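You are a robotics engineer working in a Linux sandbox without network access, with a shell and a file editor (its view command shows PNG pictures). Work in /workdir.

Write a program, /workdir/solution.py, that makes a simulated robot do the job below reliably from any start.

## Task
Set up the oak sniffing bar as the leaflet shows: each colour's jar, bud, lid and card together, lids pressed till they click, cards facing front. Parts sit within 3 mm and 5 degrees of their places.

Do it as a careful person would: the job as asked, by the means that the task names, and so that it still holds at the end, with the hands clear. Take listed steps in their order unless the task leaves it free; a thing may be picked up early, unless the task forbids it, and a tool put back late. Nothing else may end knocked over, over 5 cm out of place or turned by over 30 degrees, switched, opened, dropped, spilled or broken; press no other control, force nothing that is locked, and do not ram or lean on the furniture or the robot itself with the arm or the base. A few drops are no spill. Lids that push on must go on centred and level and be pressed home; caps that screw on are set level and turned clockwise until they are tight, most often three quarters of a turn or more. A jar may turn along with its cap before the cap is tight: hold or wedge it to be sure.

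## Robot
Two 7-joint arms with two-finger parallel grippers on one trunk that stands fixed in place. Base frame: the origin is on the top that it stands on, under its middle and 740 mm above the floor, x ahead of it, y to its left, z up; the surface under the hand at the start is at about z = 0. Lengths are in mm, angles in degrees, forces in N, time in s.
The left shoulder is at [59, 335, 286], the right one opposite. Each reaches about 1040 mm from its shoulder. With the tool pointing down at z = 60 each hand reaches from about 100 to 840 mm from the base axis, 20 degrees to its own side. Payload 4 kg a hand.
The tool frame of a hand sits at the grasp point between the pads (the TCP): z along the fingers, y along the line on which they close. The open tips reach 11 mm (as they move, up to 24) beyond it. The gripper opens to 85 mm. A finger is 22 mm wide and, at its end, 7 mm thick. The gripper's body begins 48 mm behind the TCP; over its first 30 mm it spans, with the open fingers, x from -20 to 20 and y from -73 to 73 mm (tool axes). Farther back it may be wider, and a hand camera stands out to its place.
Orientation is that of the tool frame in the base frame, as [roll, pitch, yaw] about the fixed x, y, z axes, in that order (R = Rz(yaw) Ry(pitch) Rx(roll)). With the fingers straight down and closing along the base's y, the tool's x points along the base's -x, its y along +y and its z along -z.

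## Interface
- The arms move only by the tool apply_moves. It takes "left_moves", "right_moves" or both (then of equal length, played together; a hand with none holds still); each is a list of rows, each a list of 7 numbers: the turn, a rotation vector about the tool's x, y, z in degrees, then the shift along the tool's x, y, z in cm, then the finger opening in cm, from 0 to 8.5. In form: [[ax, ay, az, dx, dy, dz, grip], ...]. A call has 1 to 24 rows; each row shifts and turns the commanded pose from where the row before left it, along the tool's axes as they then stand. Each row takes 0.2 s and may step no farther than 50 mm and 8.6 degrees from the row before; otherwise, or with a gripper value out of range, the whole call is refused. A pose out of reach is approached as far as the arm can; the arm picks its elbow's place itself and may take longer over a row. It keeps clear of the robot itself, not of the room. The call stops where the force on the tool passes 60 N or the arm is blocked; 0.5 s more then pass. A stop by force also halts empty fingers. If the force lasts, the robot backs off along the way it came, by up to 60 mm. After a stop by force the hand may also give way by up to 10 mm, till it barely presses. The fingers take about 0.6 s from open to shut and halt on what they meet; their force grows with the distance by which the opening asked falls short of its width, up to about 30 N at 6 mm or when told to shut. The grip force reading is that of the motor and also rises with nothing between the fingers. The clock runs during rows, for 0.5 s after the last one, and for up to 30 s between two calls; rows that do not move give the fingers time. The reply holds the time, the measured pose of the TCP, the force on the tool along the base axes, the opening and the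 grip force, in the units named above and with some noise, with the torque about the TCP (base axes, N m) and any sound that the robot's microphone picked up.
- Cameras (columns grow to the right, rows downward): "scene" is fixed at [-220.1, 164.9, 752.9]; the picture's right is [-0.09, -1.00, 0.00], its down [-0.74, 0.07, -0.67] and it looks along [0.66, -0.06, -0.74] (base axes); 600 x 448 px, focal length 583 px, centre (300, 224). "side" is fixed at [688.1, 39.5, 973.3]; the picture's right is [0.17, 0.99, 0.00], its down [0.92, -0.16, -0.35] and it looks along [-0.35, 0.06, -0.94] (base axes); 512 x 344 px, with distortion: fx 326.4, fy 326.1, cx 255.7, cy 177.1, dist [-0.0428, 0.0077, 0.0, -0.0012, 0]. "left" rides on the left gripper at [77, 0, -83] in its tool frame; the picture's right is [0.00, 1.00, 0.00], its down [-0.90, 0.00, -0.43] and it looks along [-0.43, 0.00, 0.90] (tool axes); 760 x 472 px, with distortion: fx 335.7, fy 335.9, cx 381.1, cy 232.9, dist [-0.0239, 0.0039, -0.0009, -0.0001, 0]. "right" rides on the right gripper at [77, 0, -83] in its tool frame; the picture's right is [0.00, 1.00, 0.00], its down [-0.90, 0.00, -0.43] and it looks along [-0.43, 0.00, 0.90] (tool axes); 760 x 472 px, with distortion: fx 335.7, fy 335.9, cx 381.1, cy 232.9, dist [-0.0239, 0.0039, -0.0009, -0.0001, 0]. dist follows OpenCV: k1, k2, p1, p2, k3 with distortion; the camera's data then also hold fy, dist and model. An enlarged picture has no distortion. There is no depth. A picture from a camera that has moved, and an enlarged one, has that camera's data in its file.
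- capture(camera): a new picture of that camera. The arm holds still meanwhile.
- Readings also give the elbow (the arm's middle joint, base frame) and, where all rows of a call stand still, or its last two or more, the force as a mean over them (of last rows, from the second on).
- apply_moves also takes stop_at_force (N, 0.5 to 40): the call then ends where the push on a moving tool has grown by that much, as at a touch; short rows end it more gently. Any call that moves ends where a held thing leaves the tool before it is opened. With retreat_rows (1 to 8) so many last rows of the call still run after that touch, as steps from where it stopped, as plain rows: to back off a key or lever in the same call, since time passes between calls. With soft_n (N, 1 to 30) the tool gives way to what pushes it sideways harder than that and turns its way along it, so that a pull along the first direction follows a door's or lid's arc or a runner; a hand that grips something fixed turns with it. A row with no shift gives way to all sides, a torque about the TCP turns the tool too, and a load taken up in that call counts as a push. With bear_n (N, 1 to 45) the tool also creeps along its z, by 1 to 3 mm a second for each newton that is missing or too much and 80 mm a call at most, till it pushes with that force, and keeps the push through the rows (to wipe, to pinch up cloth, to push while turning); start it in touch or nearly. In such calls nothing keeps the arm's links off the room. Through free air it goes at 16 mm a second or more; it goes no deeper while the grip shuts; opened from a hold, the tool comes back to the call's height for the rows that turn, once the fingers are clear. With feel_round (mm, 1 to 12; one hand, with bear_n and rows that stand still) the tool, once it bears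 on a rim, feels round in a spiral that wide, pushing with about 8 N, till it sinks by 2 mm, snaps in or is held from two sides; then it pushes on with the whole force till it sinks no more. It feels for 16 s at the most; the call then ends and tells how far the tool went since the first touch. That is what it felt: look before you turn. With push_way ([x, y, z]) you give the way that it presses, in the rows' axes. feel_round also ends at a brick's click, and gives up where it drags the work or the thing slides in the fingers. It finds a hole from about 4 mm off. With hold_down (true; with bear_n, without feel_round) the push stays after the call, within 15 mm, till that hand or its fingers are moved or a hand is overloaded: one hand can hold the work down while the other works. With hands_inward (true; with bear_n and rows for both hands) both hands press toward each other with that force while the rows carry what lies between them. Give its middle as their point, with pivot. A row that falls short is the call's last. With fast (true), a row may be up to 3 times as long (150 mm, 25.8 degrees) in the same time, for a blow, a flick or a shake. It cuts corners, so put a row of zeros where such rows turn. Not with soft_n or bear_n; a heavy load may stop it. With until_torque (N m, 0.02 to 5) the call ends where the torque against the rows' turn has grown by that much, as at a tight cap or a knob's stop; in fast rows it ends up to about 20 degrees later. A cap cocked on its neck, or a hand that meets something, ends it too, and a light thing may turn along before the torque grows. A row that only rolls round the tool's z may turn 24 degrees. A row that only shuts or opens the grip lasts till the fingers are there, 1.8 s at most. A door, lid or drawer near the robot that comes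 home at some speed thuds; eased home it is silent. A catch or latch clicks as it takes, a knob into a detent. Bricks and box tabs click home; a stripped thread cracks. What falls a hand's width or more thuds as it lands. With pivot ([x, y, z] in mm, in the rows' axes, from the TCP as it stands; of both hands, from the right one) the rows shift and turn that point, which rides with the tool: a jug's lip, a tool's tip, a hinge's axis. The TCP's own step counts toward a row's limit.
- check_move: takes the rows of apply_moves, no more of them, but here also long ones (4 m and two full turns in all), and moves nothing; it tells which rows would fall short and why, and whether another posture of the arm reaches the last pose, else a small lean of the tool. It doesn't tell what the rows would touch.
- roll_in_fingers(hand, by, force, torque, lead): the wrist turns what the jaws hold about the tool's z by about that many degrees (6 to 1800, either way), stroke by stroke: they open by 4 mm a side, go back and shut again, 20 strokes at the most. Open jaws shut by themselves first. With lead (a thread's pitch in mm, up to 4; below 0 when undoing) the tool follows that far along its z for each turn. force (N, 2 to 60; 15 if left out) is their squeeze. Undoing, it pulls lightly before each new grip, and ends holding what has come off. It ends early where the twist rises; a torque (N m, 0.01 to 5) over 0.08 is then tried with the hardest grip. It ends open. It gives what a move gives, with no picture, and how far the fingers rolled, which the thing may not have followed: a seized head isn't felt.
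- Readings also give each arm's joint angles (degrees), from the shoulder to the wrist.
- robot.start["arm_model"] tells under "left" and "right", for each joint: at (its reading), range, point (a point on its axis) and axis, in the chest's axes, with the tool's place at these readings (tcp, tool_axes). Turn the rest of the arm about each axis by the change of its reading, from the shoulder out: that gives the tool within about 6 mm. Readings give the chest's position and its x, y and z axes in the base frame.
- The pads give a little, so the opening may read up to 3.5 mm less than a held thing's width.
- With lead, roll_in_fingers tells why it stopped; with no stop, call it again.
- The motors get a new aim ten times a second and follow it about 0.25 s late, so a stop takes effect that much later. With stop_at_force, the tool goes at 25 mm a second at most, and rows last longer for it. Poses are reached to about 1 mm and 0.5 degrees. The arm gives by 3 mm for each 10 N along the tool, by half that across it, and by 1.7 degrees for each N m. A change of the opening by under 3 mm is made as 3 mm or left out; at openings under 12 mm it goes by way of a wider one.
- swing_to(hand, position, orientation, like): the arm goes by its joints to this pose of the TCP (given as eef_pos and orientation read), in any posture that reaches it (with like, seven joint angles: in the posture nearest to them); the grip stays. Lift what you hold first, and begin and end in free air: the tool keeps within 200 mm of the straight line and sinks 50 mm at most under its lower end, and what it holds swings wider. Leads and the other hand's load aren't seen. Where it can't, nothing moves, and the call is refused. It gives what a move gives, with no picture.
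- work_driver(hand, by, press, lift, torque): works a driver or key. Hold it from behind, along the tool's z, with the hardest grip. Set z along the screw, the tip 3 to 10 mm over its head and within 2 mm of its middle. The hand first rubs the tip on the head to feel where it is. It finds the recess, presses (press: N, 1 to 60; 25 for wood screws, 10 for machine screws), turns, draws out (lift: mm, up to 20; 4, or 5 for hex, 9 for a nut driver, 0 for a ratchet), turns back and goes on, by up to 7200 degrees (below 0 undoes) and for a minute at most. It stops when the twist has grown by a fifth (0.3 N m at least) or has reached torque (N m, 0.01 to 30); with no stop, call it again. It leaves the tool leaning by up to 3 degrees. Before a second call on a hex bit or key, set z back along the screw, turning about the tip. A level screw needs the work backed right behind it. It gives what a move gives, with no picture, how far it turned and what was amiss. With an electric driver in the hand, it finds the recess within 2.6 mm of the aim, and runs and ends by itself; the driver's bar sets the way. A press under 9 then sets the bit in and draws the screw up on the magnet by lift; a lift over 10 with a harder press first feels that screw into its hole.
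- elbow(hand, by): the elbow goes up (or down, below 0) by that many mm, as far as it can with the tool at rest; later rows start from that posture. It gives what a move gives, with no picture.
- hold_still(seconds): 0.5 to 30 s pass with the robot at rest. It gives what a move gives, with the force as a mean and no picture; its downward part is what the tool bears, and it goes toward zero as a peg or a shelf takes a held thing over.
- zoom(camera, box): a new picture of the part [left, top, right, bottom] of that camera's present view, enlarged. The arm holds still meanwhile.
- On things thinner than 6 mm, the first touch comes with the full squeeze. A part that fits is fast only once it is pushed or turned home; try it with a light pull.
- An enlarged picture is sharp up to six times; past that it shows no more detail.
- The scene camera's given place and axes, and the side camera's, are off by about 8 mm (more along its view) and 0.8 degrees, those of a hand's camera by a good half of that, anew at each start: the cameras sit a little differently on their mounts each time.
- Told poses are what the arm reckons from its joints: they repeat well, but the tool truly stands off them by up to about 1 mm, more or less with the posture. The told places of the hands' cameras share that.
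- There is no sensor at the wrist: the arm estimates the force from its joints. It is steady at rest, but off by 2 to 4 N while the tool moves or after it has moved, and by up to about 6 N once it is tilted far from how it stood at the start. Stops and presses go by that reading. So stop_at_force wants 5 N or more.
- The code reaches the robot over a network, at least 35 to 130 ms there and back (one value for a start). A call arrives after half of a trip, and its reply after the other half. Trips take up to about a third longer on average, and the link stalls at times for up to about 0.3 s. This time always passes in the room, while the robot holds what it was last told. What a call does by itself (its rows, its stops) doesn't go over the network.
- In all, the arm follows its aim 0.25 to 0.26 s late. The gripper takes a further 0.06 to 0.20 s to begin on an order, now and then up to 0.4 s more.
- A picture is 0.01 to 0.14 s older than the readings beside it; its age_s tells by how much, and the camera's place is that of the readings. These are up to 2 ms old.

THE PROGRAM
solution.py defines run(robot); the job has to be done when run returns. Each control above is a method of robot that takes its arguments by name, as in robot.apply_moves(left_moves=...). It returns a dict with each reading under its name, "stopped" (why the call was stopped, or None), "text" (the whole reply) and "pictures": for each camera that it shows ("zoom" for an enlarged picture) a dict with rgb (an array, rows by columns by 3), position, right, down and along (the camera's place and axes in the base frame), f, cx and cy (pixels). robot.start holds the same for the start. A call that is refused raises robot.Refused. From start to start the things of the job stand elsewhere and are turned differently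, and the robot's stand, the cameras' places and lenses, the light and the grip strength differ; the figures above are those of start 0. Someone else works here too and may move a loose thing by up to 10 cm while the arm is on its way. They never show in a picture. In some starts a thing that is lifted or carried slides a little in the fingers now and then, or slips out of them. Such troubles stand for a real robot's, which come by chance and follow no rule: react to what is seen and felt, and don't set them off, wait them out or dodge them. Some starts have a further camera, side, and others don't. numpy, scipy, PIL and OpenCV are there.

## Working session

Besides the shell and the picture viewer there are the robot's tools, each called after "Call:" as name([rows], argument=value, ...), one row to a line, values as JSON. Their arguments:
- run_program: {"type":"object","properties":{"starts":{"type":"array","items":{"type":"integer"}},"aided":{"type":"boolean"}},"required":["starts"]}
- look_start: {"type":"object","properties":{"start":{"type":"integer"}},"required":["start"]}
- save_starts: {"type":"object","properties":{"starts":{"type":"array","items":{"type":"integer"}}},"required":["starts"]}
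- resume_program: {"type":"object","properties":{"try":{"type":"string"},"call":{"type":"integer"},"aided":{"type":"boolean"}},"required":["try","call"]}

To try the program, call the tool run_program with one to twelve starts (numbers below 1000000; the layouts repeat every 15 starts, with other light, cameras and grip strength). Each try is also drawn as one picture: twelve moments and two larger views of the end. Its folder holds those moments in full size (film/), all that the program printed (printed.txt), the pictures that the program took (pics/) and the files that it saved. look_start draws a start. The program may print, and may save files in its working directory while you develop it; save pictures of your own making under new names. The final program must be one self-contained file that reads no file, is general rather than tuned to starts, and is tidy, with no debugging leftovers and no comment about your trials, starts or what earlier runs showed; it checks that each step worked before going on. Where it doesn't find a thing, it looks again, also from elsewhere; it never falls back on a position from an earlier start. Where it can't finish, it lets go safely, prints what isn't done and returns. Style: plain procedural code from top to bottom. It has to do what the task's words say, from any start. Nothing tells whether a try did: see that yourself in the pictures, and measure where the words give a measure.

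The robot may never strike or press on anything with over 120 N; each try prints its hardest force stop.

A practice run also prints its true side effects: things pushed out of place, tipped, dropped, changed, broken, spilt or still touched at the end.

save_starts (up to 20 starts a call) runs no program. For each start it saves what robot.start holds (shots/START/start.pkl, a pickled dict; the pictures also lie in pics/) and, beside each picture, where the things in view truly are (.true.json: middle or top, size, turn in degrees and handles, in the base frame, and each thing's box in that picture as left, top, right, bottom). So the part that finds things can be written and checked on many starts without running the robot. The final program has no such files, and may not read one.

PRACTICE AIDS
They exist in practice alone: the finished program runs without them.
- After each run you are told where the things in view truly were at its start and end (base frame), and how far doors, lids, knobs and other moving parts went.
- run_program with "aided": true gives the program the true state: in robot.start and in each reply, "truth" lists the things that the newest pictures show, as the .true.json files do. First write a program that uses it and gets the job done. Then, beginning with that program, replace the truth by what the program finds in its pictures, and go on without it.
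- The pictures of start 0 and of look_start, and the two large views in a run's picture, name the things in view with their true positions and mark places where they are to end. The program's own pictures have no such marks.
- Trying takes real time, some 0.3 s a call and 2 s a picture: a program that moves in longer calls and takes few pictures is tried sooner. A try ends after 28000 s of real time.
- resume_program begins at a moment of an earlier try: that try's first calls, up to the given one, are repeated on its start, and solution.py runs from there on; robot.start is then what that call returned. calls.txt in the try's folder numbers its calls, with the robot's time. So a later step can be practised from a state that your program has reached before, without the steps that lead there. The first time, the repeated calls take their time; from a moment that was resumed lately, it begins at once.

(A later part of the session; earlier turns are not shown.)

```bash
cd /workdir; ls; ls dev; wc -l dev/p*.py; cat dev/p1_head.py dev/p2_move.py
```

```text
dev
pics
runs
shots
solution.py
start0
base0.py
c1.py
cam.py
consts.txt
e1.py
e2.py
e3.py
e4.py
e5.py
e6.py
e7.py
e8.py
e9.py
geo1.pkl
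geo1.py
go.py
hook.py
lay.py
m1.png
m2.png
mk.sh
mont.py
off.py
old
p1_head.py
p2_move.py
p3a_view.py
p3b_find.py
p3c_fit.py
p3d_look.py
p4_steps.py
restore.py
spy.py
stub.py
sub.py
t1.py
t2.py
t3.py
x1.py
x2.py
x3.py
x4.py
x5.py
  129 dev/p1_head.py
  250 dev/p2_move.py
   49 dev/p3a_view.py
   96 dev/p3b_find.py
  120 dev/p3c_fit.py
  196 dev/p3d_look.py
  290 dev/p4_steps.py
 1130 total
"""Sets up the oak sniffing bar in the leaflet's order: jars, buds, lids, cards.

Lengths are in mm and angles in degrees. A pose is [x, y, z, yaw, pitch, roll] in the base frame.
A thing's pose is that of the middle of its underside; its front faces its own -y.
A hand's pose is that of its TCP, with z up along the wrist, y along the closing line and the camera towards -x.
"""
from contextlib import suppress
from types import SimpleNamespace

import cv2
import numpy as np
from scipy.optimize import least_squares
from scipy.spatial.transform import Rotation

COLOURS = ("green", "orange", "purple")
SIDE = {"left": 1, "right": -1}
HAND_TO_TOOL = np.diag([-1.0, 1.0, -1.0])
SHOULDER_X, SHOULDER_Y, WRIST_LENGTH = 60, 330, 309

BAR_TOP, STATION_PITCH, TRAY_FLOOR, TRAY_RIM, CARD_IN_HOLDER = 26, 96, 4, 8, 5
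BUD_SHOULDER = 17.5
SEATS = {"jar": (-8, 15), "bud": (-8, 35), "lid": (-8, 61), "card": (42, 15)}
ROUND = ("jar", "lid")
WIDTH = {"jar": 50, "bud": 11, "lid": 56, "card": 3}
HEIGHT = {"jar": 52, "bud": 19, "lid": 16, "card": 115}
TIP_HEIGHT = {"jar": 25, "bud": 3, "lid": 3, "card": 88}
OPEN = {"jar": 68, "bud": 31, "lid": 72, "card": 22}
ENTRY = {"jar": 11, "bud": 32, "lid": 6, "card": 11}

# Solids: pose of the middle, half sizes, and the radius by which the outline is rounded outwards.
SHAPES = {
    "jar": [((0, 0, 26, 0, 0, 0), (0, 0, 26), 25)],
    "bud": [((0, 0, 10, 0, 0, 0), (6, 0, 10), 11)],
    "lid": [((0, 0, 8, 0, 0, 0), (0, 0, 8), 28)],
    "card": [((0, 0, 58, 0, 0, 0), (35, 3, 58), 0)],
    "bar": [((0, 0, 13, 0, 0, 0), (150, 62, 14), 0)],
    "holder": [((0, 0, 13, 0, 0, 0), (46, 50, 13), 0)],
    "leaflet": [((0, -29, 133, 0, 0, -27), (210, 4, 149), 8), ((0, 67, 133, 0, 0, 12.5), (210, 4, 136), 8),
                ((0, 20, 50, 0, 0, 0), (210, 70, 50), 0)],
    "robot": [((0, 0, 30, 0, 0, 0), (0, 0, 30), 50), ((-20, 0, 80, 0, 0, 0), (90, 28, 32), 0),
              ((-70, 0, 405, 0, -15, 0), (0, 0, 320), 24),
              ((60, 330, 170, 0, 0, 0), (0, 0, 170), 52), ((60, -330, 170, 0, 0, 0), (0, 0, 170), 52)],
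}

# Tints: range of hue, range of saturation, least brightness, and the mix of red, green and blue that marks an edge.
TINTS = {
    "green": ((67, 143), (0.25, 2), 0.12, (-1, 1.3, -0.3)),
    "orange": ((-9, 26), (0.45, 2), 0.12, (1, -1, 0)),
    "purple": ((240, 296), (0.25, 2), 0.12, (0.2, -1.2, 1)),
    "oak": ((25, 41), (0.42, 2), 0.12, (1, 0, -1)),
    "amber": ((12, 40), (0.6, 2), 0.12, (1, 0, -1)),
    "white": ((-9, 369), (-1, 0.42), 0.25, (0, 0, 1)),
}

# The search for a thing: the grid and the turns on which it begins, and the score that counts as a find.
SEARCH = {"bar": (9, range(0, 360, 6), 0.6), "leaflet": (12, range(0, 360, 6), 0.6),
          "holder": (8, range(0, 180, 12), 0.5), "jar": (5, range(1), 0.68), "lid": (4, range(1), 0.8),
          "bud": (3, range(0, 180, 20), 0.84), "card": (4, range(0, 360, 6), 0.75)}

# Poses of the left hand from which to look over the table; the right hand mirrors them.
LOOKOUTS = [(260, 170, 430, 170), (450, 170, 430, 0)]
MORE_LOOKOUTS = [(430, 330, 430, 90), (600, 120, 430, -110), (330, 60, 430, -80)]

# How many points of its edges must agree with a picture for a thing to count as measured.
AGREEING = {"bar": 55, "jar": 24, "lid": 40, "card": 65}

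S = SimpleNamespace()


class Trouble(Exception):
    """A step did not work out."""


# ---------------------------------------------------------------- geometry

def pose(*values):
    return np.array(list(values) + [0] * (6 - len(values)), float)


def axes(p):
    return Rotation.from_euler("ZYX", p[3:], degrees=True).as_matrix()


def pose_of(position, rotation):
    return np.r_[position, Rotation.from_matrix(rotation).as_euler("ZYX", degrees=True)]


def to_world(p, points):
    return np.asarray(points, float) @ axes(p).T + p[:3]


def to_local(p, points):
    return (np.asarray(points, float) - p[:3]) @ axes(p)


def compose(p, q):
    return pose_of(to_world(p, q[:3]), axes(p) @ axes(q))


def inverse(p):
    return pose_of(to_local(p, [0, 0, 0]), axes(p).T)


def raised(p, height):
    return p + pose(0, 0, height)


def wrap(angle):
    return (angle + 180) % 360 - 180


def lattice(xs, ys, zs):
    return np.stack(np.meshgrid(xs, ys, zs, indexing="ij"), -1).reshape(-1, 3).astype(float)


def circle(radius, z, count=24):
    a = np.arange(count) * 2 * np.pi / count
    return np.c_[radius * np.cos(a), radius * np.sin(a), np.full(count, z)]


def station(colour):
    return (COLOURS.index(colour) - 1) * STATION_PITCH


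def seat(kind, colour):
    """Where a part belongs, by the bar's latest pose."""
    return compose(S.places["bar", None], pose(station(colour), *SEATS[kind]))


# ---------------------------------------------------------------- moving

def command(name, **arguments):
    try:
        reply = getattr(S.robot, name)(**arguments)
    except S.robot.Refused as refusal:
        raise Trouble(f"{name} was refused: {refusal}")
    if "left_eef_pos" in reply:
        S.readings = reply
    S.clicks += "snap" in str(reply.get("heard"))
    return reply


def reading(hand, name):
    return S.readings[f"{hand}_{name}"]


def hand_pose(hand):
    tool = Rotation.from_euler("xyz", reading(hand, "orientation"), degrees=True).as_matrix()
    return pose_of(reading(hand, "eef_pos"), tool @ HAND_TO_TOOL)


def between(start, goals, step, turn):
    """Poses from start through the goals, no farther apart than step and turn."""
    poses = [start]
    for goal in goals:
        change = goal - poses[-1]
        count = int(max(np.linalg.norm(change[:3]) / step, np.abs(change[3:]).sum() / turn)) + 1
        poses += list(np.linspace(poses[-1], goal, count + 1)[1:])
    return poses


def rows_along(hand, goals, step, turn):
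    poses = between(hand_pose(hand), goals, step, turn)
    rows = []
    for a, b in zip(poses, poses[1:]):
        tool = axes(a) @ HAND_TO_TOOL
        spin = Rotation.from_matrix(tool.T @ axes(b) @ HAND_TO_TOOL).as_rotvec(degrees=True)
        rows.append(np.r_[spin, (b - a)[:3] @ tool / 10, S.opening[hand] / 10].tolist())
    return rows


def play(hand, rows, **options):
    for first in range(0, len(rows), 24):
        reply = command("apply_moves", **{hand + "_moves": rows[first:first + 24]}, **options)
        if reply["stopped"]:
            break
    return reply


def set_opening(hand, *openings):
    """Moves the fingers to each of the openings in turn."""
    S.opening[hand] = openings[-1]
    play(hand, [[0, 0, 0, 0, 0, 0, opening / 10] for opening in np.repeat(openings, 2).tolist()])


def shift(hand, goal, step=30, **options):
    """A straight move that turns the hand the short way round."""
    now = hand_pose(hand)
    goal = pose(*goal[:3], now[3] + wrap(goal[3] - now[3]), *goal[4:])
    return play(hand, rows_along(hand, [goal], step, 6), **options)


def lift(hand, height, step=20):
    goal = raised(hand_pose(hand), height)
    if shift(hand, goal, step)["stopped"] and (S.load[hand] or shift(hand, goal, step)["stopped"]):
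        raise Trouble("the hand lost its load or was stopped on its way up")


def lower(hand, z, force, step=4):
    """Goes straight down to z or to a touch; tells how far above z the hand stays."""
    now = hand_pose(hand)
    shift(hand, raised(now, z - now[2]), step, stop_at_force=force)
    return hand_pose(hand)[2] - z


def settle(hand, goal, point=(0, 0, 0), across=0.5, up=2):
    """Moves to a nearby pose until the given point of the hand is within so much of its place."""
    for _ in range(5):
        error = to_world(hand_pose(hand), point) - to_world(goal, point)
        if np.hypot(*error[:2]) < across and abs(error[2]) < up and abs(wrap(hand_pose(hand)[3] - goal[3])) < 0.5:
            return
        shift(hand, goal, 10)


# ---------------------------------------------------------------- keeping clear

def finger_reach(opening):
    """How far the fingertips reach below the TCP."""
    return np.sqrt(57 ** 2 - (opening / 2 - 6.3) ** 2) - 33


def hand_points(opening):
    """Points on the outside of the fingers, the gripper, its camera and the wrist."""
    tip, half = -finger_reach(opening), opening / 2
    outline = [(11, half, tip), (11, half + 7, tip), (11, half + 14, tip + 14), (14, half + 19, tip + 30),
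               (18, half + 26, tip + 46), (20, 56 + opening / 5, 48), (20, 56 + opening / 5, 70)]
    parts = [lattice((-x, 0, x), (-y, y), [z]) for x, y, z in outline]
    parts += [lattice((-20, 20), (-30, 0, 30), [50]), lattice((-102, -80, -58), (-25, 0, 25), (60, 90, 125)),
              lattice([68], (-30, 0, 30), (90, 120, 150))]
    return np.vstack(parts + [circle(50, z, 12) for z in range(80, 340, 32)])


def load_points(hand):
    """Points on what the hand holds, in the hand's frame."""
    if S.load[hand] is None:
        return np.zeros((0, 3))
    kind, grasp = S.load[hand]
    middle, half, radius = SHAPES[kind][0]
    core = lattice(*[np.unique([-h, 0, h]) for h in half]) + middle[:3]
    return to_world(grasp, (core[:, None] + circle(radius, 0, 8)).reshape(-1, 3))


def solids(ignore=()):
    things = {**S.places, **{part: seat(*part) for part in S.done}, ("robot", None): pose()}
    return [(compose(place, pose(*middle)), half, radius) for name, place in things.items() if name not in ignore
            for middle, half, radius in SHAPES[name[0]]]


def clearance(poses, points, obstacles):
    cloud = np.vstack([to_world(p, points) for p in poses])
    least = np.inf
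    for middle, half, radius in obstacles:
        out = np.maximum(np.abs(to_local(middle, cloud)) - half, 0)
        least = min(least, np.hypot(np.maximum(np.hypot(out[:, 0], out[:, 1]) - radius, 0), out[:, 2]).min())
    return least


def polar(hand, point):
    """Distance and bearing from the hand's shoulder."""
    x, y = point[0] - SHOULDER_X, point[1] - SIDE[hand] * SHOULDER_Y
    return np.array([np.hypot(x, y), np.degrees(np.arctan2(y, x))])


def wrist_polar(hand, p):
    return polar(hand, to_world(p, (0, 0, WRIST_LENGTH)))


def unwrapped(hand, goal):
    """The goal with its yaw on the turn that keeps the arm's last joint in range, and that joint's angle there."""
    now = hand_pose(hand)
    swing = wrist_polar(hand, goal)[1] - wrist_polar(hand, now)[1]
    neutral = now[3] + swing + SIDE[hand] * reading(hand, "joint angles")[6]
    twist = wrap(goal[3] - neutral)
    return pose(*goal[:3], neutral + twist, *goal[4:]), abs(twist)


def route(hand, goal, below=0):
    """Poses that lead up, round the shoulder and down to the goal, or None. The arm must also reach below it."""
    now, goal = hand_pose(hand), unwrapped(hand, goal)[0]
    points = np.vstack([hand_points(S.opening[hand]), load_points(hand)])
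    lowest = 88 - min((points @ axes(p)[2]).min() for p in (now, goal))
    sweep = np.linspace(now, goal, 7)
    distance, bearing = np.linspace(polar(hand, now), polar(hand, goal), 7).T
    arc = sweep.copy()
    arc[:, 0] = SHOULDER_X + distance * np.cos(np.radians(bearing))
    arc[:, 1] = SIDE[hand] * SHOULDER_Y + distance * np.sin(np.radians(bearing))
    obstacles, tries = solids(), 0
    margin = min(18, clearance([raised(p, max(lowest - p[2], 0)) for p in (now, goal)], points, obstacles) - 1)
    for floor in lowest + np.array([0, 25, 50, 90, 140, 210]):
        for way in (sweep.copy(), arc.copy()):
            way[:, 2] = np.maximum(way[:, 2], floor)
            if clearance(between(way[0], way[1:], 15, 10), points, obstacles) < max(margin, 4):
                continue
            rows = rows_along(hand, [*way, goal, raised(goal, -below)], 400, 90)
            if "short" not in command("check_move", **{hand + "_moves": rows})["text"]:
                return [*way, goal]
            tries += 1
            if tries == 4:
                return None
    return None


def follow(hand, way):
    reply = play(hand, rows_along(hand, way + way[-1:], 40, 8))
    if reply["stopped"]:
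        raise Trouble(reply["stopped"])
    now = hand_pose(hand)
    if np.linalg.norm(now[:3] - way[-1][:3]) > 12 or abs(wrap(now[3] - way[-1][3])) > 4:
        raise Trouble("the arm fell short of its goal")


def travel(hand, goal):
    """Takes the hand to the goal if there is a clear way; tells whether it did."""
    use(hand)
    way = route(hand, goal)
    if way:
        follow(hand, way)
    return bool(way)


def unwind(hand):
    """Raises an arm and brings it into its elbow-up posture in front of its shoulder."""
    lift(hand, 430 - hand_pose(hand)[2], 40)
    command("swing_to", hand=hand, position=[400, SIDE[hand] * SHOULDER_Y, 430], orientation=[180, 0, 0],
            like=[0, 10, 0, 70, 0, 100, 0])


def park(hand):
    goal = pose(230, SIDE[hand] * 590, 450, 180 + SIDE[hand] * 57)
    way = route(hand, goal)
    if not way:
        unwind(hand)
        way = route(hand, goal)
    if way:
        follow(hand, way)


def use(hand):
    """One arm works at a time; the other waits at its side."""
    if S.active != hand:
        park(S.active)
        S.active = hand


def usable_hands():
    """The hands that may go to work, the active one first."""
    return [S.active] if S.load[S.active] else sorted(SIDE, key=lambda hand: hand != S.active)


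def choices(options, opening, above, ignore, hands):
    """Pairs of a hand and one of the poses, the roomiest and easiest first."""
    points, obstacles, ranked = hand_points(opening), solids(ignore), []
    for option in options:
        room = clearance([raised(option, z) for z in np.linspace(0, above, 6)], points, obstacles)
        for hand in hands:
            if room > 3 and 248 < wrist_polar(hand, option)[0] < 700:
                strain = max(unwrapped(hand, option)[1] - 100, 0) / 8 + abs(option[4]) / 2
                ranked.append((strain + 60 / min(room, 20) + 6 * (hand != S.active), hand, option))
    return [entry[1:] for entry in sorted(ranked, key=lambda entry: entry[0])]


def approach(options, opening, above, ignore, hands=None):
    """Takes a hand to so much above the best of the poses that it can reach; tells the hand and that pose."""
    hands = hands or usable_hands()
    for count in (8, 24, 90):
        best = choices(options, opening, above, ignore, hands)[:count]
        for hand, option in sorted(best, key=lambda choice: choice[0] != best[0][0]):
            use(hand)
            if S.load[hand] is None:
                S.opening[hand] = opening
            way = route(hand, raised(option, above), above)
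            if way:
                follow(hand, way)
                return hand, option
        if best:
            unwind(S.active)
    raise Trouble("no hand finds a clear way there")
```

```bash
cd /workdir; cat dev/p3a*.py dev/p3b*.py dev/p3c*.py
```

```text
# ---------------------------------------------------------------- pictures

def band(values, low, high, blur):
    return np.clip(np.minimum(values - low, high - values) / (2 * blur) + 0.5, 0, 1)


def balanced(rgb):
    """The picture divided by the colour of its grey surfaces."""
    for limit in (0.3, 0.15, 0.1):
        few = rgb[::4, ::4].reshape(-1, 3)
        value = few.max(1)
        grey = (np.ptp(few, axis=1) < limit * value) & (value > 0.4 * np.percentile(value, 90))
        if grey.any():
            rgb = rgb / np.median(few[grey], axis=0)
    return rgb


def tint_maps(rgb):
    """How much each pixel looks like each of the tints."""
    hue, saturation, value = cv2.split(cv2.cvtColor(rgb, cv2.COLOR_RGB2HSV))
    return np.dstack([band(hue, *hues, 2) * band(saturation, *saturations, 0.07) * band(value, least, 99, 0.04)
                      for hues, saturations, least, _ in TINTS.values()])


def view_of(picture, hand):
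    """A picture without distortion, with its camera as it was told."""
    lens = np.array([[picture["f"], 0, picture["cx"] - 0.5], [0, picture.get("fy", picture["f"]), picture["cy"] - 0.5],
                     [0, 0, 1]])
    rgb = picture["rgb"]
    if "dist" in picture:
        rgb = cv2.undistort(rgb, lens, np.array(picture["dist"]))
    soft = cv2.GaussianBlur(balanced(rgb.astype(np.float32)), (0, 0), 0.8)
    told = pose_of(picture["position"], np.array([picture["right"], picture["down"], picture["along"]]).T)
    return SimpleNamespace(soft=soft, tints=tint_maps(soft), lens=lens, told=told, hand=hand)


def camera(view):
    return compose(view.told, S.mount[view.hand])


def pixels(view, local):
    """Where points of the camera's frame lie in the picture."""
    return local[..., :2] / np.maximum(local[..., 2:], 1) * view.lens[[0, 1], [0, 1]] + view.lens[:2, 2]


def project(view, points):
    return pixels(view, to_local(camera(view), points))


# ---------------------------------------------------------------- finding things

def frame(x, y, z, half_x, half_y, step):
    """Points round a level rectangle."""
    xs, ys = (np.linspace(-half, half, int(2 * half / step) + 2) for half in (half_x, half_y))
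    return np.vstack([lattice(xs, (-half_y, half_y), [z]), lattice((-half_x, half_x), ys[1:-1], [z])]) + (x, y, 0)


def on_leaflet(points):
    """Points of the leaflet's sloping face, from their places across and up the sheet."""
    return to_world(pose(0, -96.5, 0, 0, 0, 63), points)


def pattern(kind, colour):
    """Groups of points on and round a thing, each with a tint that speaks for it or against it, and a weight."""
    if kind == "bar":
        return [(frame(station(c), -49, 27, 31, 6.5, 14), c, 0.17) for c in COLOURS] + [
            (lattice(np.linspace(-143, 143, 7), (-30, 12, 55), [26]), "oak", 0.5), (frame(0, 0, 13, 170, 82, 50), "oak", -0.5)]
    if kind == "leaflet":
        drawings = np.linspace((-178, 206, 0), (-114, 192, 0), 6), np.linspace((-75, 68, 0), (25, 38, 0), 6)
        paper = lattice(np.linspace(-190, 190, 9), (18, 150), [0]), lattice((-105, 200), (50, 90), [0])
        return [(on_leaflet(frame(126, 68, 0, 62, 21, 21)), "amber", 0.4), (on_leaflet(np.vstack(drawings)), "amber", 0.4),
                (on_leaflet(lattice((-52, -42), (108, 120), [0])), "green", 0.1),
                (on_leaflet(lattice((14, 26), (80, 92), [0])), "purple", 0.1), (on_leaflet(np.vstack(paper)), "oak", -1)]
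    if kind == "holder":
        around = frame(0, 0, 13, 62, 66, 20)
        return [(frame(0, 0, 26, 42, 46, 15), "oak", 0.7), (around, "oak", -0.7), (around, "white", 0.3)]
    if kind == "jar":
        return [(np.vstack([circle(6, 12, 4), circle(20, 12, 12)]), colour, 1), (circle(38, 14), colour, -1)]
    if kind == "lid":
        return [(np.vstack([circle(19, 14, 12), circle(25.5, 14, 12)]), colour, 1),
                (circle(6, 13, 6), colour, -0.5), (circle(35, 9), colour, -0.7)]
    if kind == "bud":
        tint = "amber" if colour == "orange" else colour
        inner, outer = circle(1, 10, 16) * (13.5, 8, 1), circle(1, 10, 24) * (20, 14, 1)
        return [(np.vstack([inner * (0.4, 0.4, 1), inner]), tint, 1), (outer, tint, -0.6),
                (circle(27, 10), tint, -0.4), (circle(30, 10), "oak", -0.3)]
    return [(lattice(np.linspace(-32, 32, 9), [-1.4], (90, 112)), colour, 0.6),
            (lattice((-32.5, 32.5), [-1.4], np.linspace(70, 110, 5)), colour, 0.4),
            (lattice(np.linspace(-32, 32, 9), [-1.4], [122]), colour, -0.6),
            (lattice((-39, 39), [-1.4], np.linspace(70, 110, 5)), colour, -0.6)]


def unhidden(view, kind, colour):
    """The view's tints, blank where other things lie that could be taken for this one."""
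    tints = view.tints.copy()
    ignore = [(kind, colour), ("robot", None)] + [(k, c) for k in SEATS for c in COLOURS if colour not in (c, None)]
    for middle, half, radius in solids(ignore):
        corners = lattice(*[(-h, h) for h in half])[:, None] + circle(radius + 3, 0, 8)
        outline = project(view, to_world(middle, corners.reshape(-1, 3))).clip(-9000, 9000).astype(np.int32)
        blank = cv2.fillConvexPoly(np.zeros(tints.shape[:2], np.uint8), cv2.convexHull(outline), 1)
        tints[blank > 0] = 0
    return tints


def scores(view, tints, groups, places):
    """How well each of many level places [x, y, z, yaw] agrees with the view; 1 is the best."""
    eye, total = camera(view), 0
    cos, sin = np.cos(np.radians(places[:, 3:])), np.sin(np.radians(places[:, 3:]))
    for points, tint, weight in groups:
        x, y, z = points.T
        world = np.dstack([x * cos - y * sin, x * sin + y * cos, z + 0 * cos]) + places[:, None, :3]
        uv = pixels(view, to_local(eye, world)).astype(np.float32)
        total = total + weight * cv2.remap(tints[..., list(TINTS).index(tint)], uv, None, cv2.INTER_LINEAR).mean(1)
    return total


def locate(view, kind, colour, z, near=(300, 0), reach=750):
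    """The best score for a thing in the view, and its pose there."""
    groups, tints, eye = pattern(kind, colour), unhidden(view, kind, colour), camera(view)
    step, turns, _ = SEARCH[kind]
    guesses = []
    for points, tint, _ in groups[:3 if kind == "bar" else 1]:
        rows, columns = np.nonzero(tints[::2, ::2, list(TINTS).index(tint)] > 0.5)
        rays = np.c_[2 * columns, 2 * rows, np.ones(len(rows))] @ np.linalg.inv(view.lens).T @ axes(eye).T
        spots = eye[:3] + rays * (z + points[0, 2] - eye[2]) / np.minimum(rays[:, 2:], -0.01)
        spots = np.unique(np.round(spots[:, :2] / step), axis=0) * step
        for yaw in turns:
            middles = spots - to_world(pose(0, 0, 0, yaw), points[0])[:2]
            guesses.append(np.c_[middles, np.tile((z, yaw), (len(middles), 1))])
    places = np.vstack(guesses)
    places = places[np.linalg.norm(places[:, :2] - near[:2], axis=1) < reach]
    if kind == "card":
        bearing = np.degrees(np.arctan2(eye[1] - places[:, 1], eye[0] - places[:, 0]))
        places = places[np.abs(wrap(bearing - places[:, 3] + 90)) < 70]
    if not len(places):
        return 0, None
    moves = lattice(*[(-1, 0, 1)] * 3) @ [[step, 0, 0, 0], [0, step, 0, 0], [0, 0, 0, turns.step * (len(turns) > 1)]]
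    for shrink in (2, 3, 5, 8, 14, 0):
        values = np.concatenate([scores(view, tints, groups, part) for part in np.array_split(places, len(places) // 9000 + 1)])
        places = places[np.argsort(-values)[:40]]
        if shrink:
            places = np.unique((places[:, None] + moves / shrink).reshape(-1, 4), axis=0)
    return values.max(), pose(*places[0])


# ---------------------------------------------------------------- measuring by edges

def path(corners, step=4):
    """Points along straight lines through the corners."""
    corners = np.array(corners, float)
    pieces = [np.linspace(a, b, int(np.linalg.norm(b - a) / step) + 2)[:-1] for a, b in zip(corners, corners[1:])]
    return np.vstack(pieces + [corners[-1:]])


def sides(x, y, z, half_x, half_y):
    """The four sides of a level rectangle, anticlockwise from its front."""
    corners = np.array([(-1, -1, 0), (1, -1, 0), (1, 1, 0), (-1, 1, 0)]) * (half_x, half_y, 0) + (x, y, z)
    return [path([a, b]) for a, b in zip(corners, np.roll(corners, -1, 0))]


def arc(radius, z, middle, half):
    a = np.radians(middle + np.linspace(-half, half, int(abs(half) / 3) + 2))
    return np.c_[radius * np.cos(a), radius * np.sin(a), np.full(len(a), z)]


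def edges(kind, colour, eye):
    """Lines where a tint ends, for an eye in the thing's frame; seen from above, the tint is on their left."""
    if kind == "bar":
        far = eye[1] > -62, eye[0] < 150, eye[1] < 62, eye[0] > -150
        outline = [(side, "oak") for side, sharp in zip(sides(0, 0, BAR_TOP, 150, 62), far) if sharp]
        return outline + [(side, c) for c in COLOURS for side in sides(station(c), -49, 26.8, 34, 9)]
    if kind == "card":
        x = 35 if eye[0] > 0 else -35
        front, back = (path([(x, y, 2), (x, y, 115), (-x, y, 115)], 3)[::1 if x * y > 0 else -1] for y in (-1.4, 1.4))
        ends = [path([(end, -0.8, z), (end, 0.8, z)], 0.15)[::end // 35] for end, z in ((x, 0), (x, 115), (-x, 115))]
        return [(line, "white") for line in [front, *ends, back][:5 if eye[1] < 5 else 4]]
    if kind == "bud":
        radii, middle = np.array([16.5, 10, 9.5]), (0, 0, 9.5)
        x, y, z = (eye - middle) / radii
        facing = pose(0, 0, 0, *np.degrees([np.arctan2(y, x), np.arctan2(np.hypot(x, y), z)]))
        return [(to_world(facing, arc(1, 0.1, 0, 180)) * radii + middle, "amber" if colour == "orange" else colour)]
    near = np.degrees(np.arctan2(eye[1], eye[0]))
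    wall = np.degrees(np.arccos(28 / max(np.hypot(*eye[:2]), 30))) - 3
    if kind == "jar":
        return [(arc(24.8, 1.5, near, wall), colour), (arc(23.9, 19.7, near + 180, 75), colour),
                (arc(22, 52, near, 40), colour)]
    return [(arc(27.8, 0, near, wall), colour), (arc(27.9, 14.2, near + 180, 175 - wall), colour),
            (arc(17.7, 14.7, near, -60), colour)]


def sample(picture, uv):
    return cv2.remap(picture, uv.astype(np.float32), None, cv2.INTER_LINEAR)


def edge_points(view, place, kind, colour):
    """For each edge: its points in the thing's frame, the outward normals in the picture, and its tint."""
    for line, tint in edges(kind, colour, to_local(place, camera(view)[:3])):
        along = np.diff(project(view, to_world(place, line)), axis=0)
        normals = along[:, ::-1] * (-1, 1) / (np.linalg.norm(along, axis=1, keepdims=True) + 1e-9)
        points = (line[1:] + line[:-1]) / 2
        shown = (to_world(place, points)[:, 2] > BAR_TOP + 3) | (kind != "card")
        if shown.any():
            yield points[shown], normals[shown], tint


def drops(view, uv, normals, tint):
    """How steeply the tint falls off along the normals, and whether it is there on the inner side."""
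    fall = (sample(view.soft, uv - normals) - sample(view.soft, uv + normals)) @ TINTS[tint][3]
    within = np.all((uv > 8) & (uv < np.array(view.soft.shape[1::-1]) - 8), axis=-1)
    return np.maximum(fall, 0), within & (sample(view.tints[..., list(TINTS).index(tint)], uv - 2 * normals) > 0.3)


def align(view, kind, colour, place, shifts):
    """The place, shifted by that one of the shifts which lays its edges best on those of the view."""
    total, eye = 0, camera(view)
    for points, normals, tint in edge_points(view, place, kind, colour):
        uv = pixels(view, to_local(eye, to_world(place, points + shifts[:, None])))
        fall, valid = drops(view, uv, normals, tint)
        total = total + (np.sqrt(np.minimum(fall, 0.5)) * valid).sum(1)
    return compose(place, pose(*shifts[total.argmax()]))


def trace(view, place, kind, colour, reach):
    """Looks across a thing's edges; tells points of them, where they are seen, the normals there, and weights."""
    found, offsets = [], np.arange(-reach - 2, reach + 2.1, 0.5)
    for points, normals, tint in edge_points(view, place, kind, colour):
        uv = project(view, to_world(place, points))
        fall, valid = drops(view, uv[:, None] + offsets[:, None] * normals[:, None], normals[:, None], tint)
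        best = (fall * valid * (3 - np.abs(offsets) / reach))[:, 4:-4].argmax(1)[:, None] + np.arange(9)
        fall, valid = np.take_along_axis(fall, best, 1), np.take_along_axis(valid, best, 1)
        peak = np.maximum(fall - fall.max(1, keepdims=True) / 2, 1e-9)
        seen = uv + normals * np.average(offsets[best], axis=1, weights=peak)[:, None]
        found.append(np.c_[points, seen, normals, np.clip(fall[:, 4] / 0.04 - 1, 0, 1) * valid[:, 4]])
    found = np.vstack(found)
    return np.split(found[found[:, 7] > 0], (3, 5, 7), axis=1)


def fit(views, kind, colour, place, spread, reaches=(5, 3, 2), mount_spread=(0,) * 6):
    """The pose near a place whose edges agree best with the views, and how many points of them agree.

    The spreads tell how far the pose, in its own frame, and the camera's mount may be off.
    """
    spreads = np.r_[spread, mount_spread].astype(float)
    scale, mount = np.diag(spreads)[spreads > 0], S.mount[views[0].hand]

    def moved(values):
        change = values @ scale
        S.mount[views[0].hand] = mount + change[6:]
        return compose(place, change[:6])

    def misses(values):
        now = moved(values)
        return np.concatenate([((project(view, to_world(now, points)) - seen) * normals * weights).sum(1) / reach
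                               for view, (points, seen, normals, weights) in zip(views, traces)])

    def costs(values):
        miss = misses(values)
        return np.r_[np.sign(miss) * np.sqrt(np.log1p((5 * miss) ** 2)), values]

    values = np.zeros(len(scale))
    for reach in reaches:
        traces = [trace(view, moved(values), kind, colour, reach) for view in views]
        values = least_squares(costs, values, ftol=1e-4, max_nfev=20).x
    S.dbg = traces, misses(values) * reach
    return moved(values), np.sum(np.abs(misses(values)) < 0.4)
```

```bash
cd /workdir; cat dev/p3d*.py
```

```text
# ---------------------------------------------------------------- looking

def look(hand):
    return view_of(command("capture", camera=hand)["pictures"][hand], hand)


def look_down(place, height, yaws=range(0, 360, 30)):
    """A list with a view from above the place; it is empty if no hand gets there."""
    try:
        return [look(approach([pose(*place[:2], height, yaw) for yaw in yaws], 85, 0, [])[0])]
    except Trouble:
        return []


def look_round(lookouts):
    """Yields views of the table from those lookouts that the hands can reach."""
    for hand in usable_hands():
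        for x, y, z, yaw in lookouts:
            if travel(hand, pose(x, SIDE[hand] * y, z, SIDE[hand] * yaw)):
                yield look(hand)


def sightings(views, kind, colour, z):
    """The poses at which the views show a thing, first the one on which they agree best."""
    enough = SEARCH[kind][2]
    found = [locate(view, kind, colour, z) for view in views]
    found = [(score, place) for score, place in found if score > 0.8 * enough]
    votes = [(score + sum(s * s for s, p in found if np.linalg.norm((p - place)[:2]) < 30), place)
             for score, place in found if score > enough]
    return [place for _, place in sorted(votes, key=lambda vote: -vote[0])]


def find(views, kind, colour, z=0):
    """Finds a thing in the views, and adds views from other lookouts for as long as it is not seen."""
    more = look_round(MORE_LOOKOUTS + LOOKOUTS)
    while not (seen := sightings(views, kind, colour, z)):
        if (view := next(more, None)) is None:
            raise Trouble(f"no view shows the {kind}")
        views.append(view)
    S.places[kind, colour] = seen[0]


def round_the_holder(views):
    """Yields views from all sides of what looks like the card holder, then from other lookouts."""
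    for place in sightings(views, "holder", None, 0):
        for yaw in range(0, 360, 90):
            yield from look_down(place, 230, (yaw, yaw - 20, yaw + 20))
    yield from look_round(MORE_LOOKOUTS)


def find_cards(views):
    """Finds the cards in their holder by their printed fronts; one that is seen tells from where to look at all."""
    colours = [colour for colour in COLOURS if ("card", colour) not in S.done]
    for thing in [("holder", None)] + [("card", colour) for colour in colours]:
        S.places.pop(thing, None)
    more = round_the_holder(views)
    while not (seen := [place for c in colours for place in sightings(views, "card", c, CARD_IN_HOLDER)]):
        if (view := next(more, None)) is None:
            raise Trouble("no view shows the cards")
        views.append(view)
    views += look_down(compose(seen[0], pose(0, -70)), 230, seen[0][3] + np.array([90, 70, 110, 50, 130]))
    for colour in colours:
        find(views, "card", colour, CARD_IN_HOLDER)
    S.places["holder", None] = pose(*np.mean([S.places["card", c][:2] for c in colours], axis=0), 0, seen[0][3])


def calibrate(hand):
    """Finds how the hand's camera sits on its mount, from views of the bar with the hand turned and shifted."""
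    bar, views = S.places["bar", None], []
    for x, z, turns in ((0, 320, (-90, 90)), (-85, 170, (120, 0, -120)), (85, 170, (-120, 0, 120))):
        for turn in turns:
            above = to_world(bar, (x, -25, z))
            if travel(hand, pose(*above, 180 + polar(hand, above)[1] + turn)):
                views.append(look(hand))
    if len(views) < 3:
        raise Trouble(f"the {hand} hand cannot look at the bar")
    bar = max((locate(view, "bar", None, 0) for view in views[:2]), key=lambda found: found[0])[1]
    for some in (views[:2], views):
        bar, agreeing = fit(some, "bar", None, bar, (10, 10, 0, 3, 0, 0), (20, 14, 10, 6, 4), (5, 5, 8, 0.5, 0.5, 0.5))
    if agreeing < 100 * len(views):
        raise Trouble(f"the {hand} camera's views of the bar do not agree")
    S.places["bar", None] = bar


def survey():
    for hand in SIDE:
        lift(hand, 430 - hand_pose(hand)[2], 40)
    for hand in SIDE:
        unwind(hand)
    views = list(look_round(LOOKOUTS))
    find(views, "bar", None)
    find(views, "leaflet", None)
    for hand in usable_hands():
        calibrate(hand)
    find(views, "leaflet", None)
    find_cards(views)
    for kind, z in (("lid", 0), ("jar", 0), ("bud", TRAY_FLOOR)):
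        for colour in COLOURS:
            find(views, kind, colour, z)


def measure(view, kind, colour, place, reach):
    """The exact pose of a part that stands within so many mm of the place, or None."""
    shifts = np.arange(-reach, reach + 0.1, 0.75)
    if kind == "bud":
        score, place = locate(view, kind, colour, place[2], place, reach)
        if score < 0.75:
            return None
        return fit([view], kind, colour, place, (3, 3, 0, 10, 0, 0), (9, 9))[0]
    if kind == "card":
        place = align(view, kind, colour, place, lattice([0], shifts, [0]))
        place, agreeing = fit([view], kind, colour, place, (3, 5, 0, 3, 0, 3), (14, 8, 4, 3, 2))
    else:
        place = align(view, kind, colour, place, lattice(shifts, shifts, [0]))
        place, agreeing = fit([view], kind, colour, place, (3, 3, 0, 0, 0, 0))
    return place if agreeing >= AGREEING[kind] else None


def spot(view, kind, colour):
    """Measures a loose part at its last place, or where the view shows it now."""
    last = S.places[kind, colour]
    place = measure(view, kind, colour, last, 14)
    if place is None and kind != "card":
        score, place = locate(view, kind, colour, last[2], last, 130)
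        place = measure(view, kind, colour, place, 40) if score > 0.5 else None
    if place is None:
        raise Trouble("it is not where it was")
    if kind in ROUND:
        place[3] = last[3]
    elif kind == "bud":
        place[3] = last[3] + wrap(2 * (place[3] - last[3])) / 2
    else:
        place[:2] = to_world(place, (0, 0, 10))[:2]
    return pose(*place[:4])


def refit_bar(view):
    """Measures the bar in a close view, which also takes up the arm's own error in this posture."""
    place, agreeing = fit([view], "bar", None, S.places["bar", None] * (1, 1, 0, 1, 0, 0), (2, 2, 0.5, 0.7, 0.2, 0.2),
                          (12, 8, 5, 3, 2))
    if agreeing < AGREEING["bar"]:
        find([], "bar", None)
        raise Trouble("the bar has moved")
    S.places["bar", None] = place


def refit_load(view, colour):
    """Measures how the held part sits in the fingers."""
    kind, grasp = S.load[view.hand]
    now = hand_pose(view.hand)
    place = compose(now, grasp)
    if kind == "card":
        place, agreeing = fit([view], kind, colour, place, (2, 0.5, 3, 0.5, 0.5, 0.5), (16, 8, 4, 3, 2))
    else:
        place = compose(place, pose(0, 0, 0, now[3] - place[3]))
        place = align(view, kind, colour, place, lattice(np.arange(-6, 6.1, 0.5), (-1, 0, 1), np.arange(-9, 4, 0.5)))
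        place, agreeing = fit([view], kind, colour, place, (3, 1, 3, 0, 0.5, 0))
    if agreeing >= AGREEING[kind]:
        S.load[view.hand] = kind, compose(inverse(now), place)



def holds_bud(view, colour):
    """Tells a bud in its jar from the jar's smooth floor by its rough surface."""
    grid = np.arange(-24, 24, 0.4)
    points = lattice(grid, grid, [14]).reshape(len(grid), len(grid), 3)
    patch = np.log(sample(view.soft, project(view, to_world(seat("bud", colour), points))).sum(2) + 0.05)
    roughness = np.abs(cv2.GaussianBlur(patch, (0, 0), 1.5) - cv2.GaussianBlur(patch, (0, 0), 5))
    return np.median(roughness[np.hypot(points[..., 0] / 13, points[..., 1] / 8) < 1]) > 0.018


def stands_upright(view, colour):
    """Tells whether a card in its slot leans so little that its middle is well within its place."""
    slot = seat("card", colour)
    guesses = [compose(slot, pose(0, 0, 0, 0, 0, lean)) for lean in range(-5, 6)]
    guess = max(guesses, key=lambda place: trace(view, place, "card", colour, 4)[3].sum())
    place, agreeing = fit([view], "card", colour, guess, (1, 1, 0, 1, 0, 2), (6, 4, 3, 2))
    S.dbg2 = place, agreeing
    return agreeing >= AGREEING["card"] and abs(place[5] + 0.5) < 2 and abs(wrap(place[3] - slot[3])) < 1.5


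def find_again(kind, colour):
    """Looks for a part in its seat, round the place where the hand last was, and then all over the table."""
    views = look_down(hand_pose(S.active), 260)
    if kind == "card":
        return find_cards(views + list(look_round(LOOKOUTS)))
    for view in look_down(seat(kind, colour), 150):
        refit_bar(view)
        if kind == "bud" and holds_bud(view, colour):
            return S.done.add((kind, colour))
        if kind in ROUND and (place := measure(view, kind, colour, seat(kind, colour), 12)) is not None:
            S.places[kind, colour] = place
            return
    find(views, kind, colour)
```

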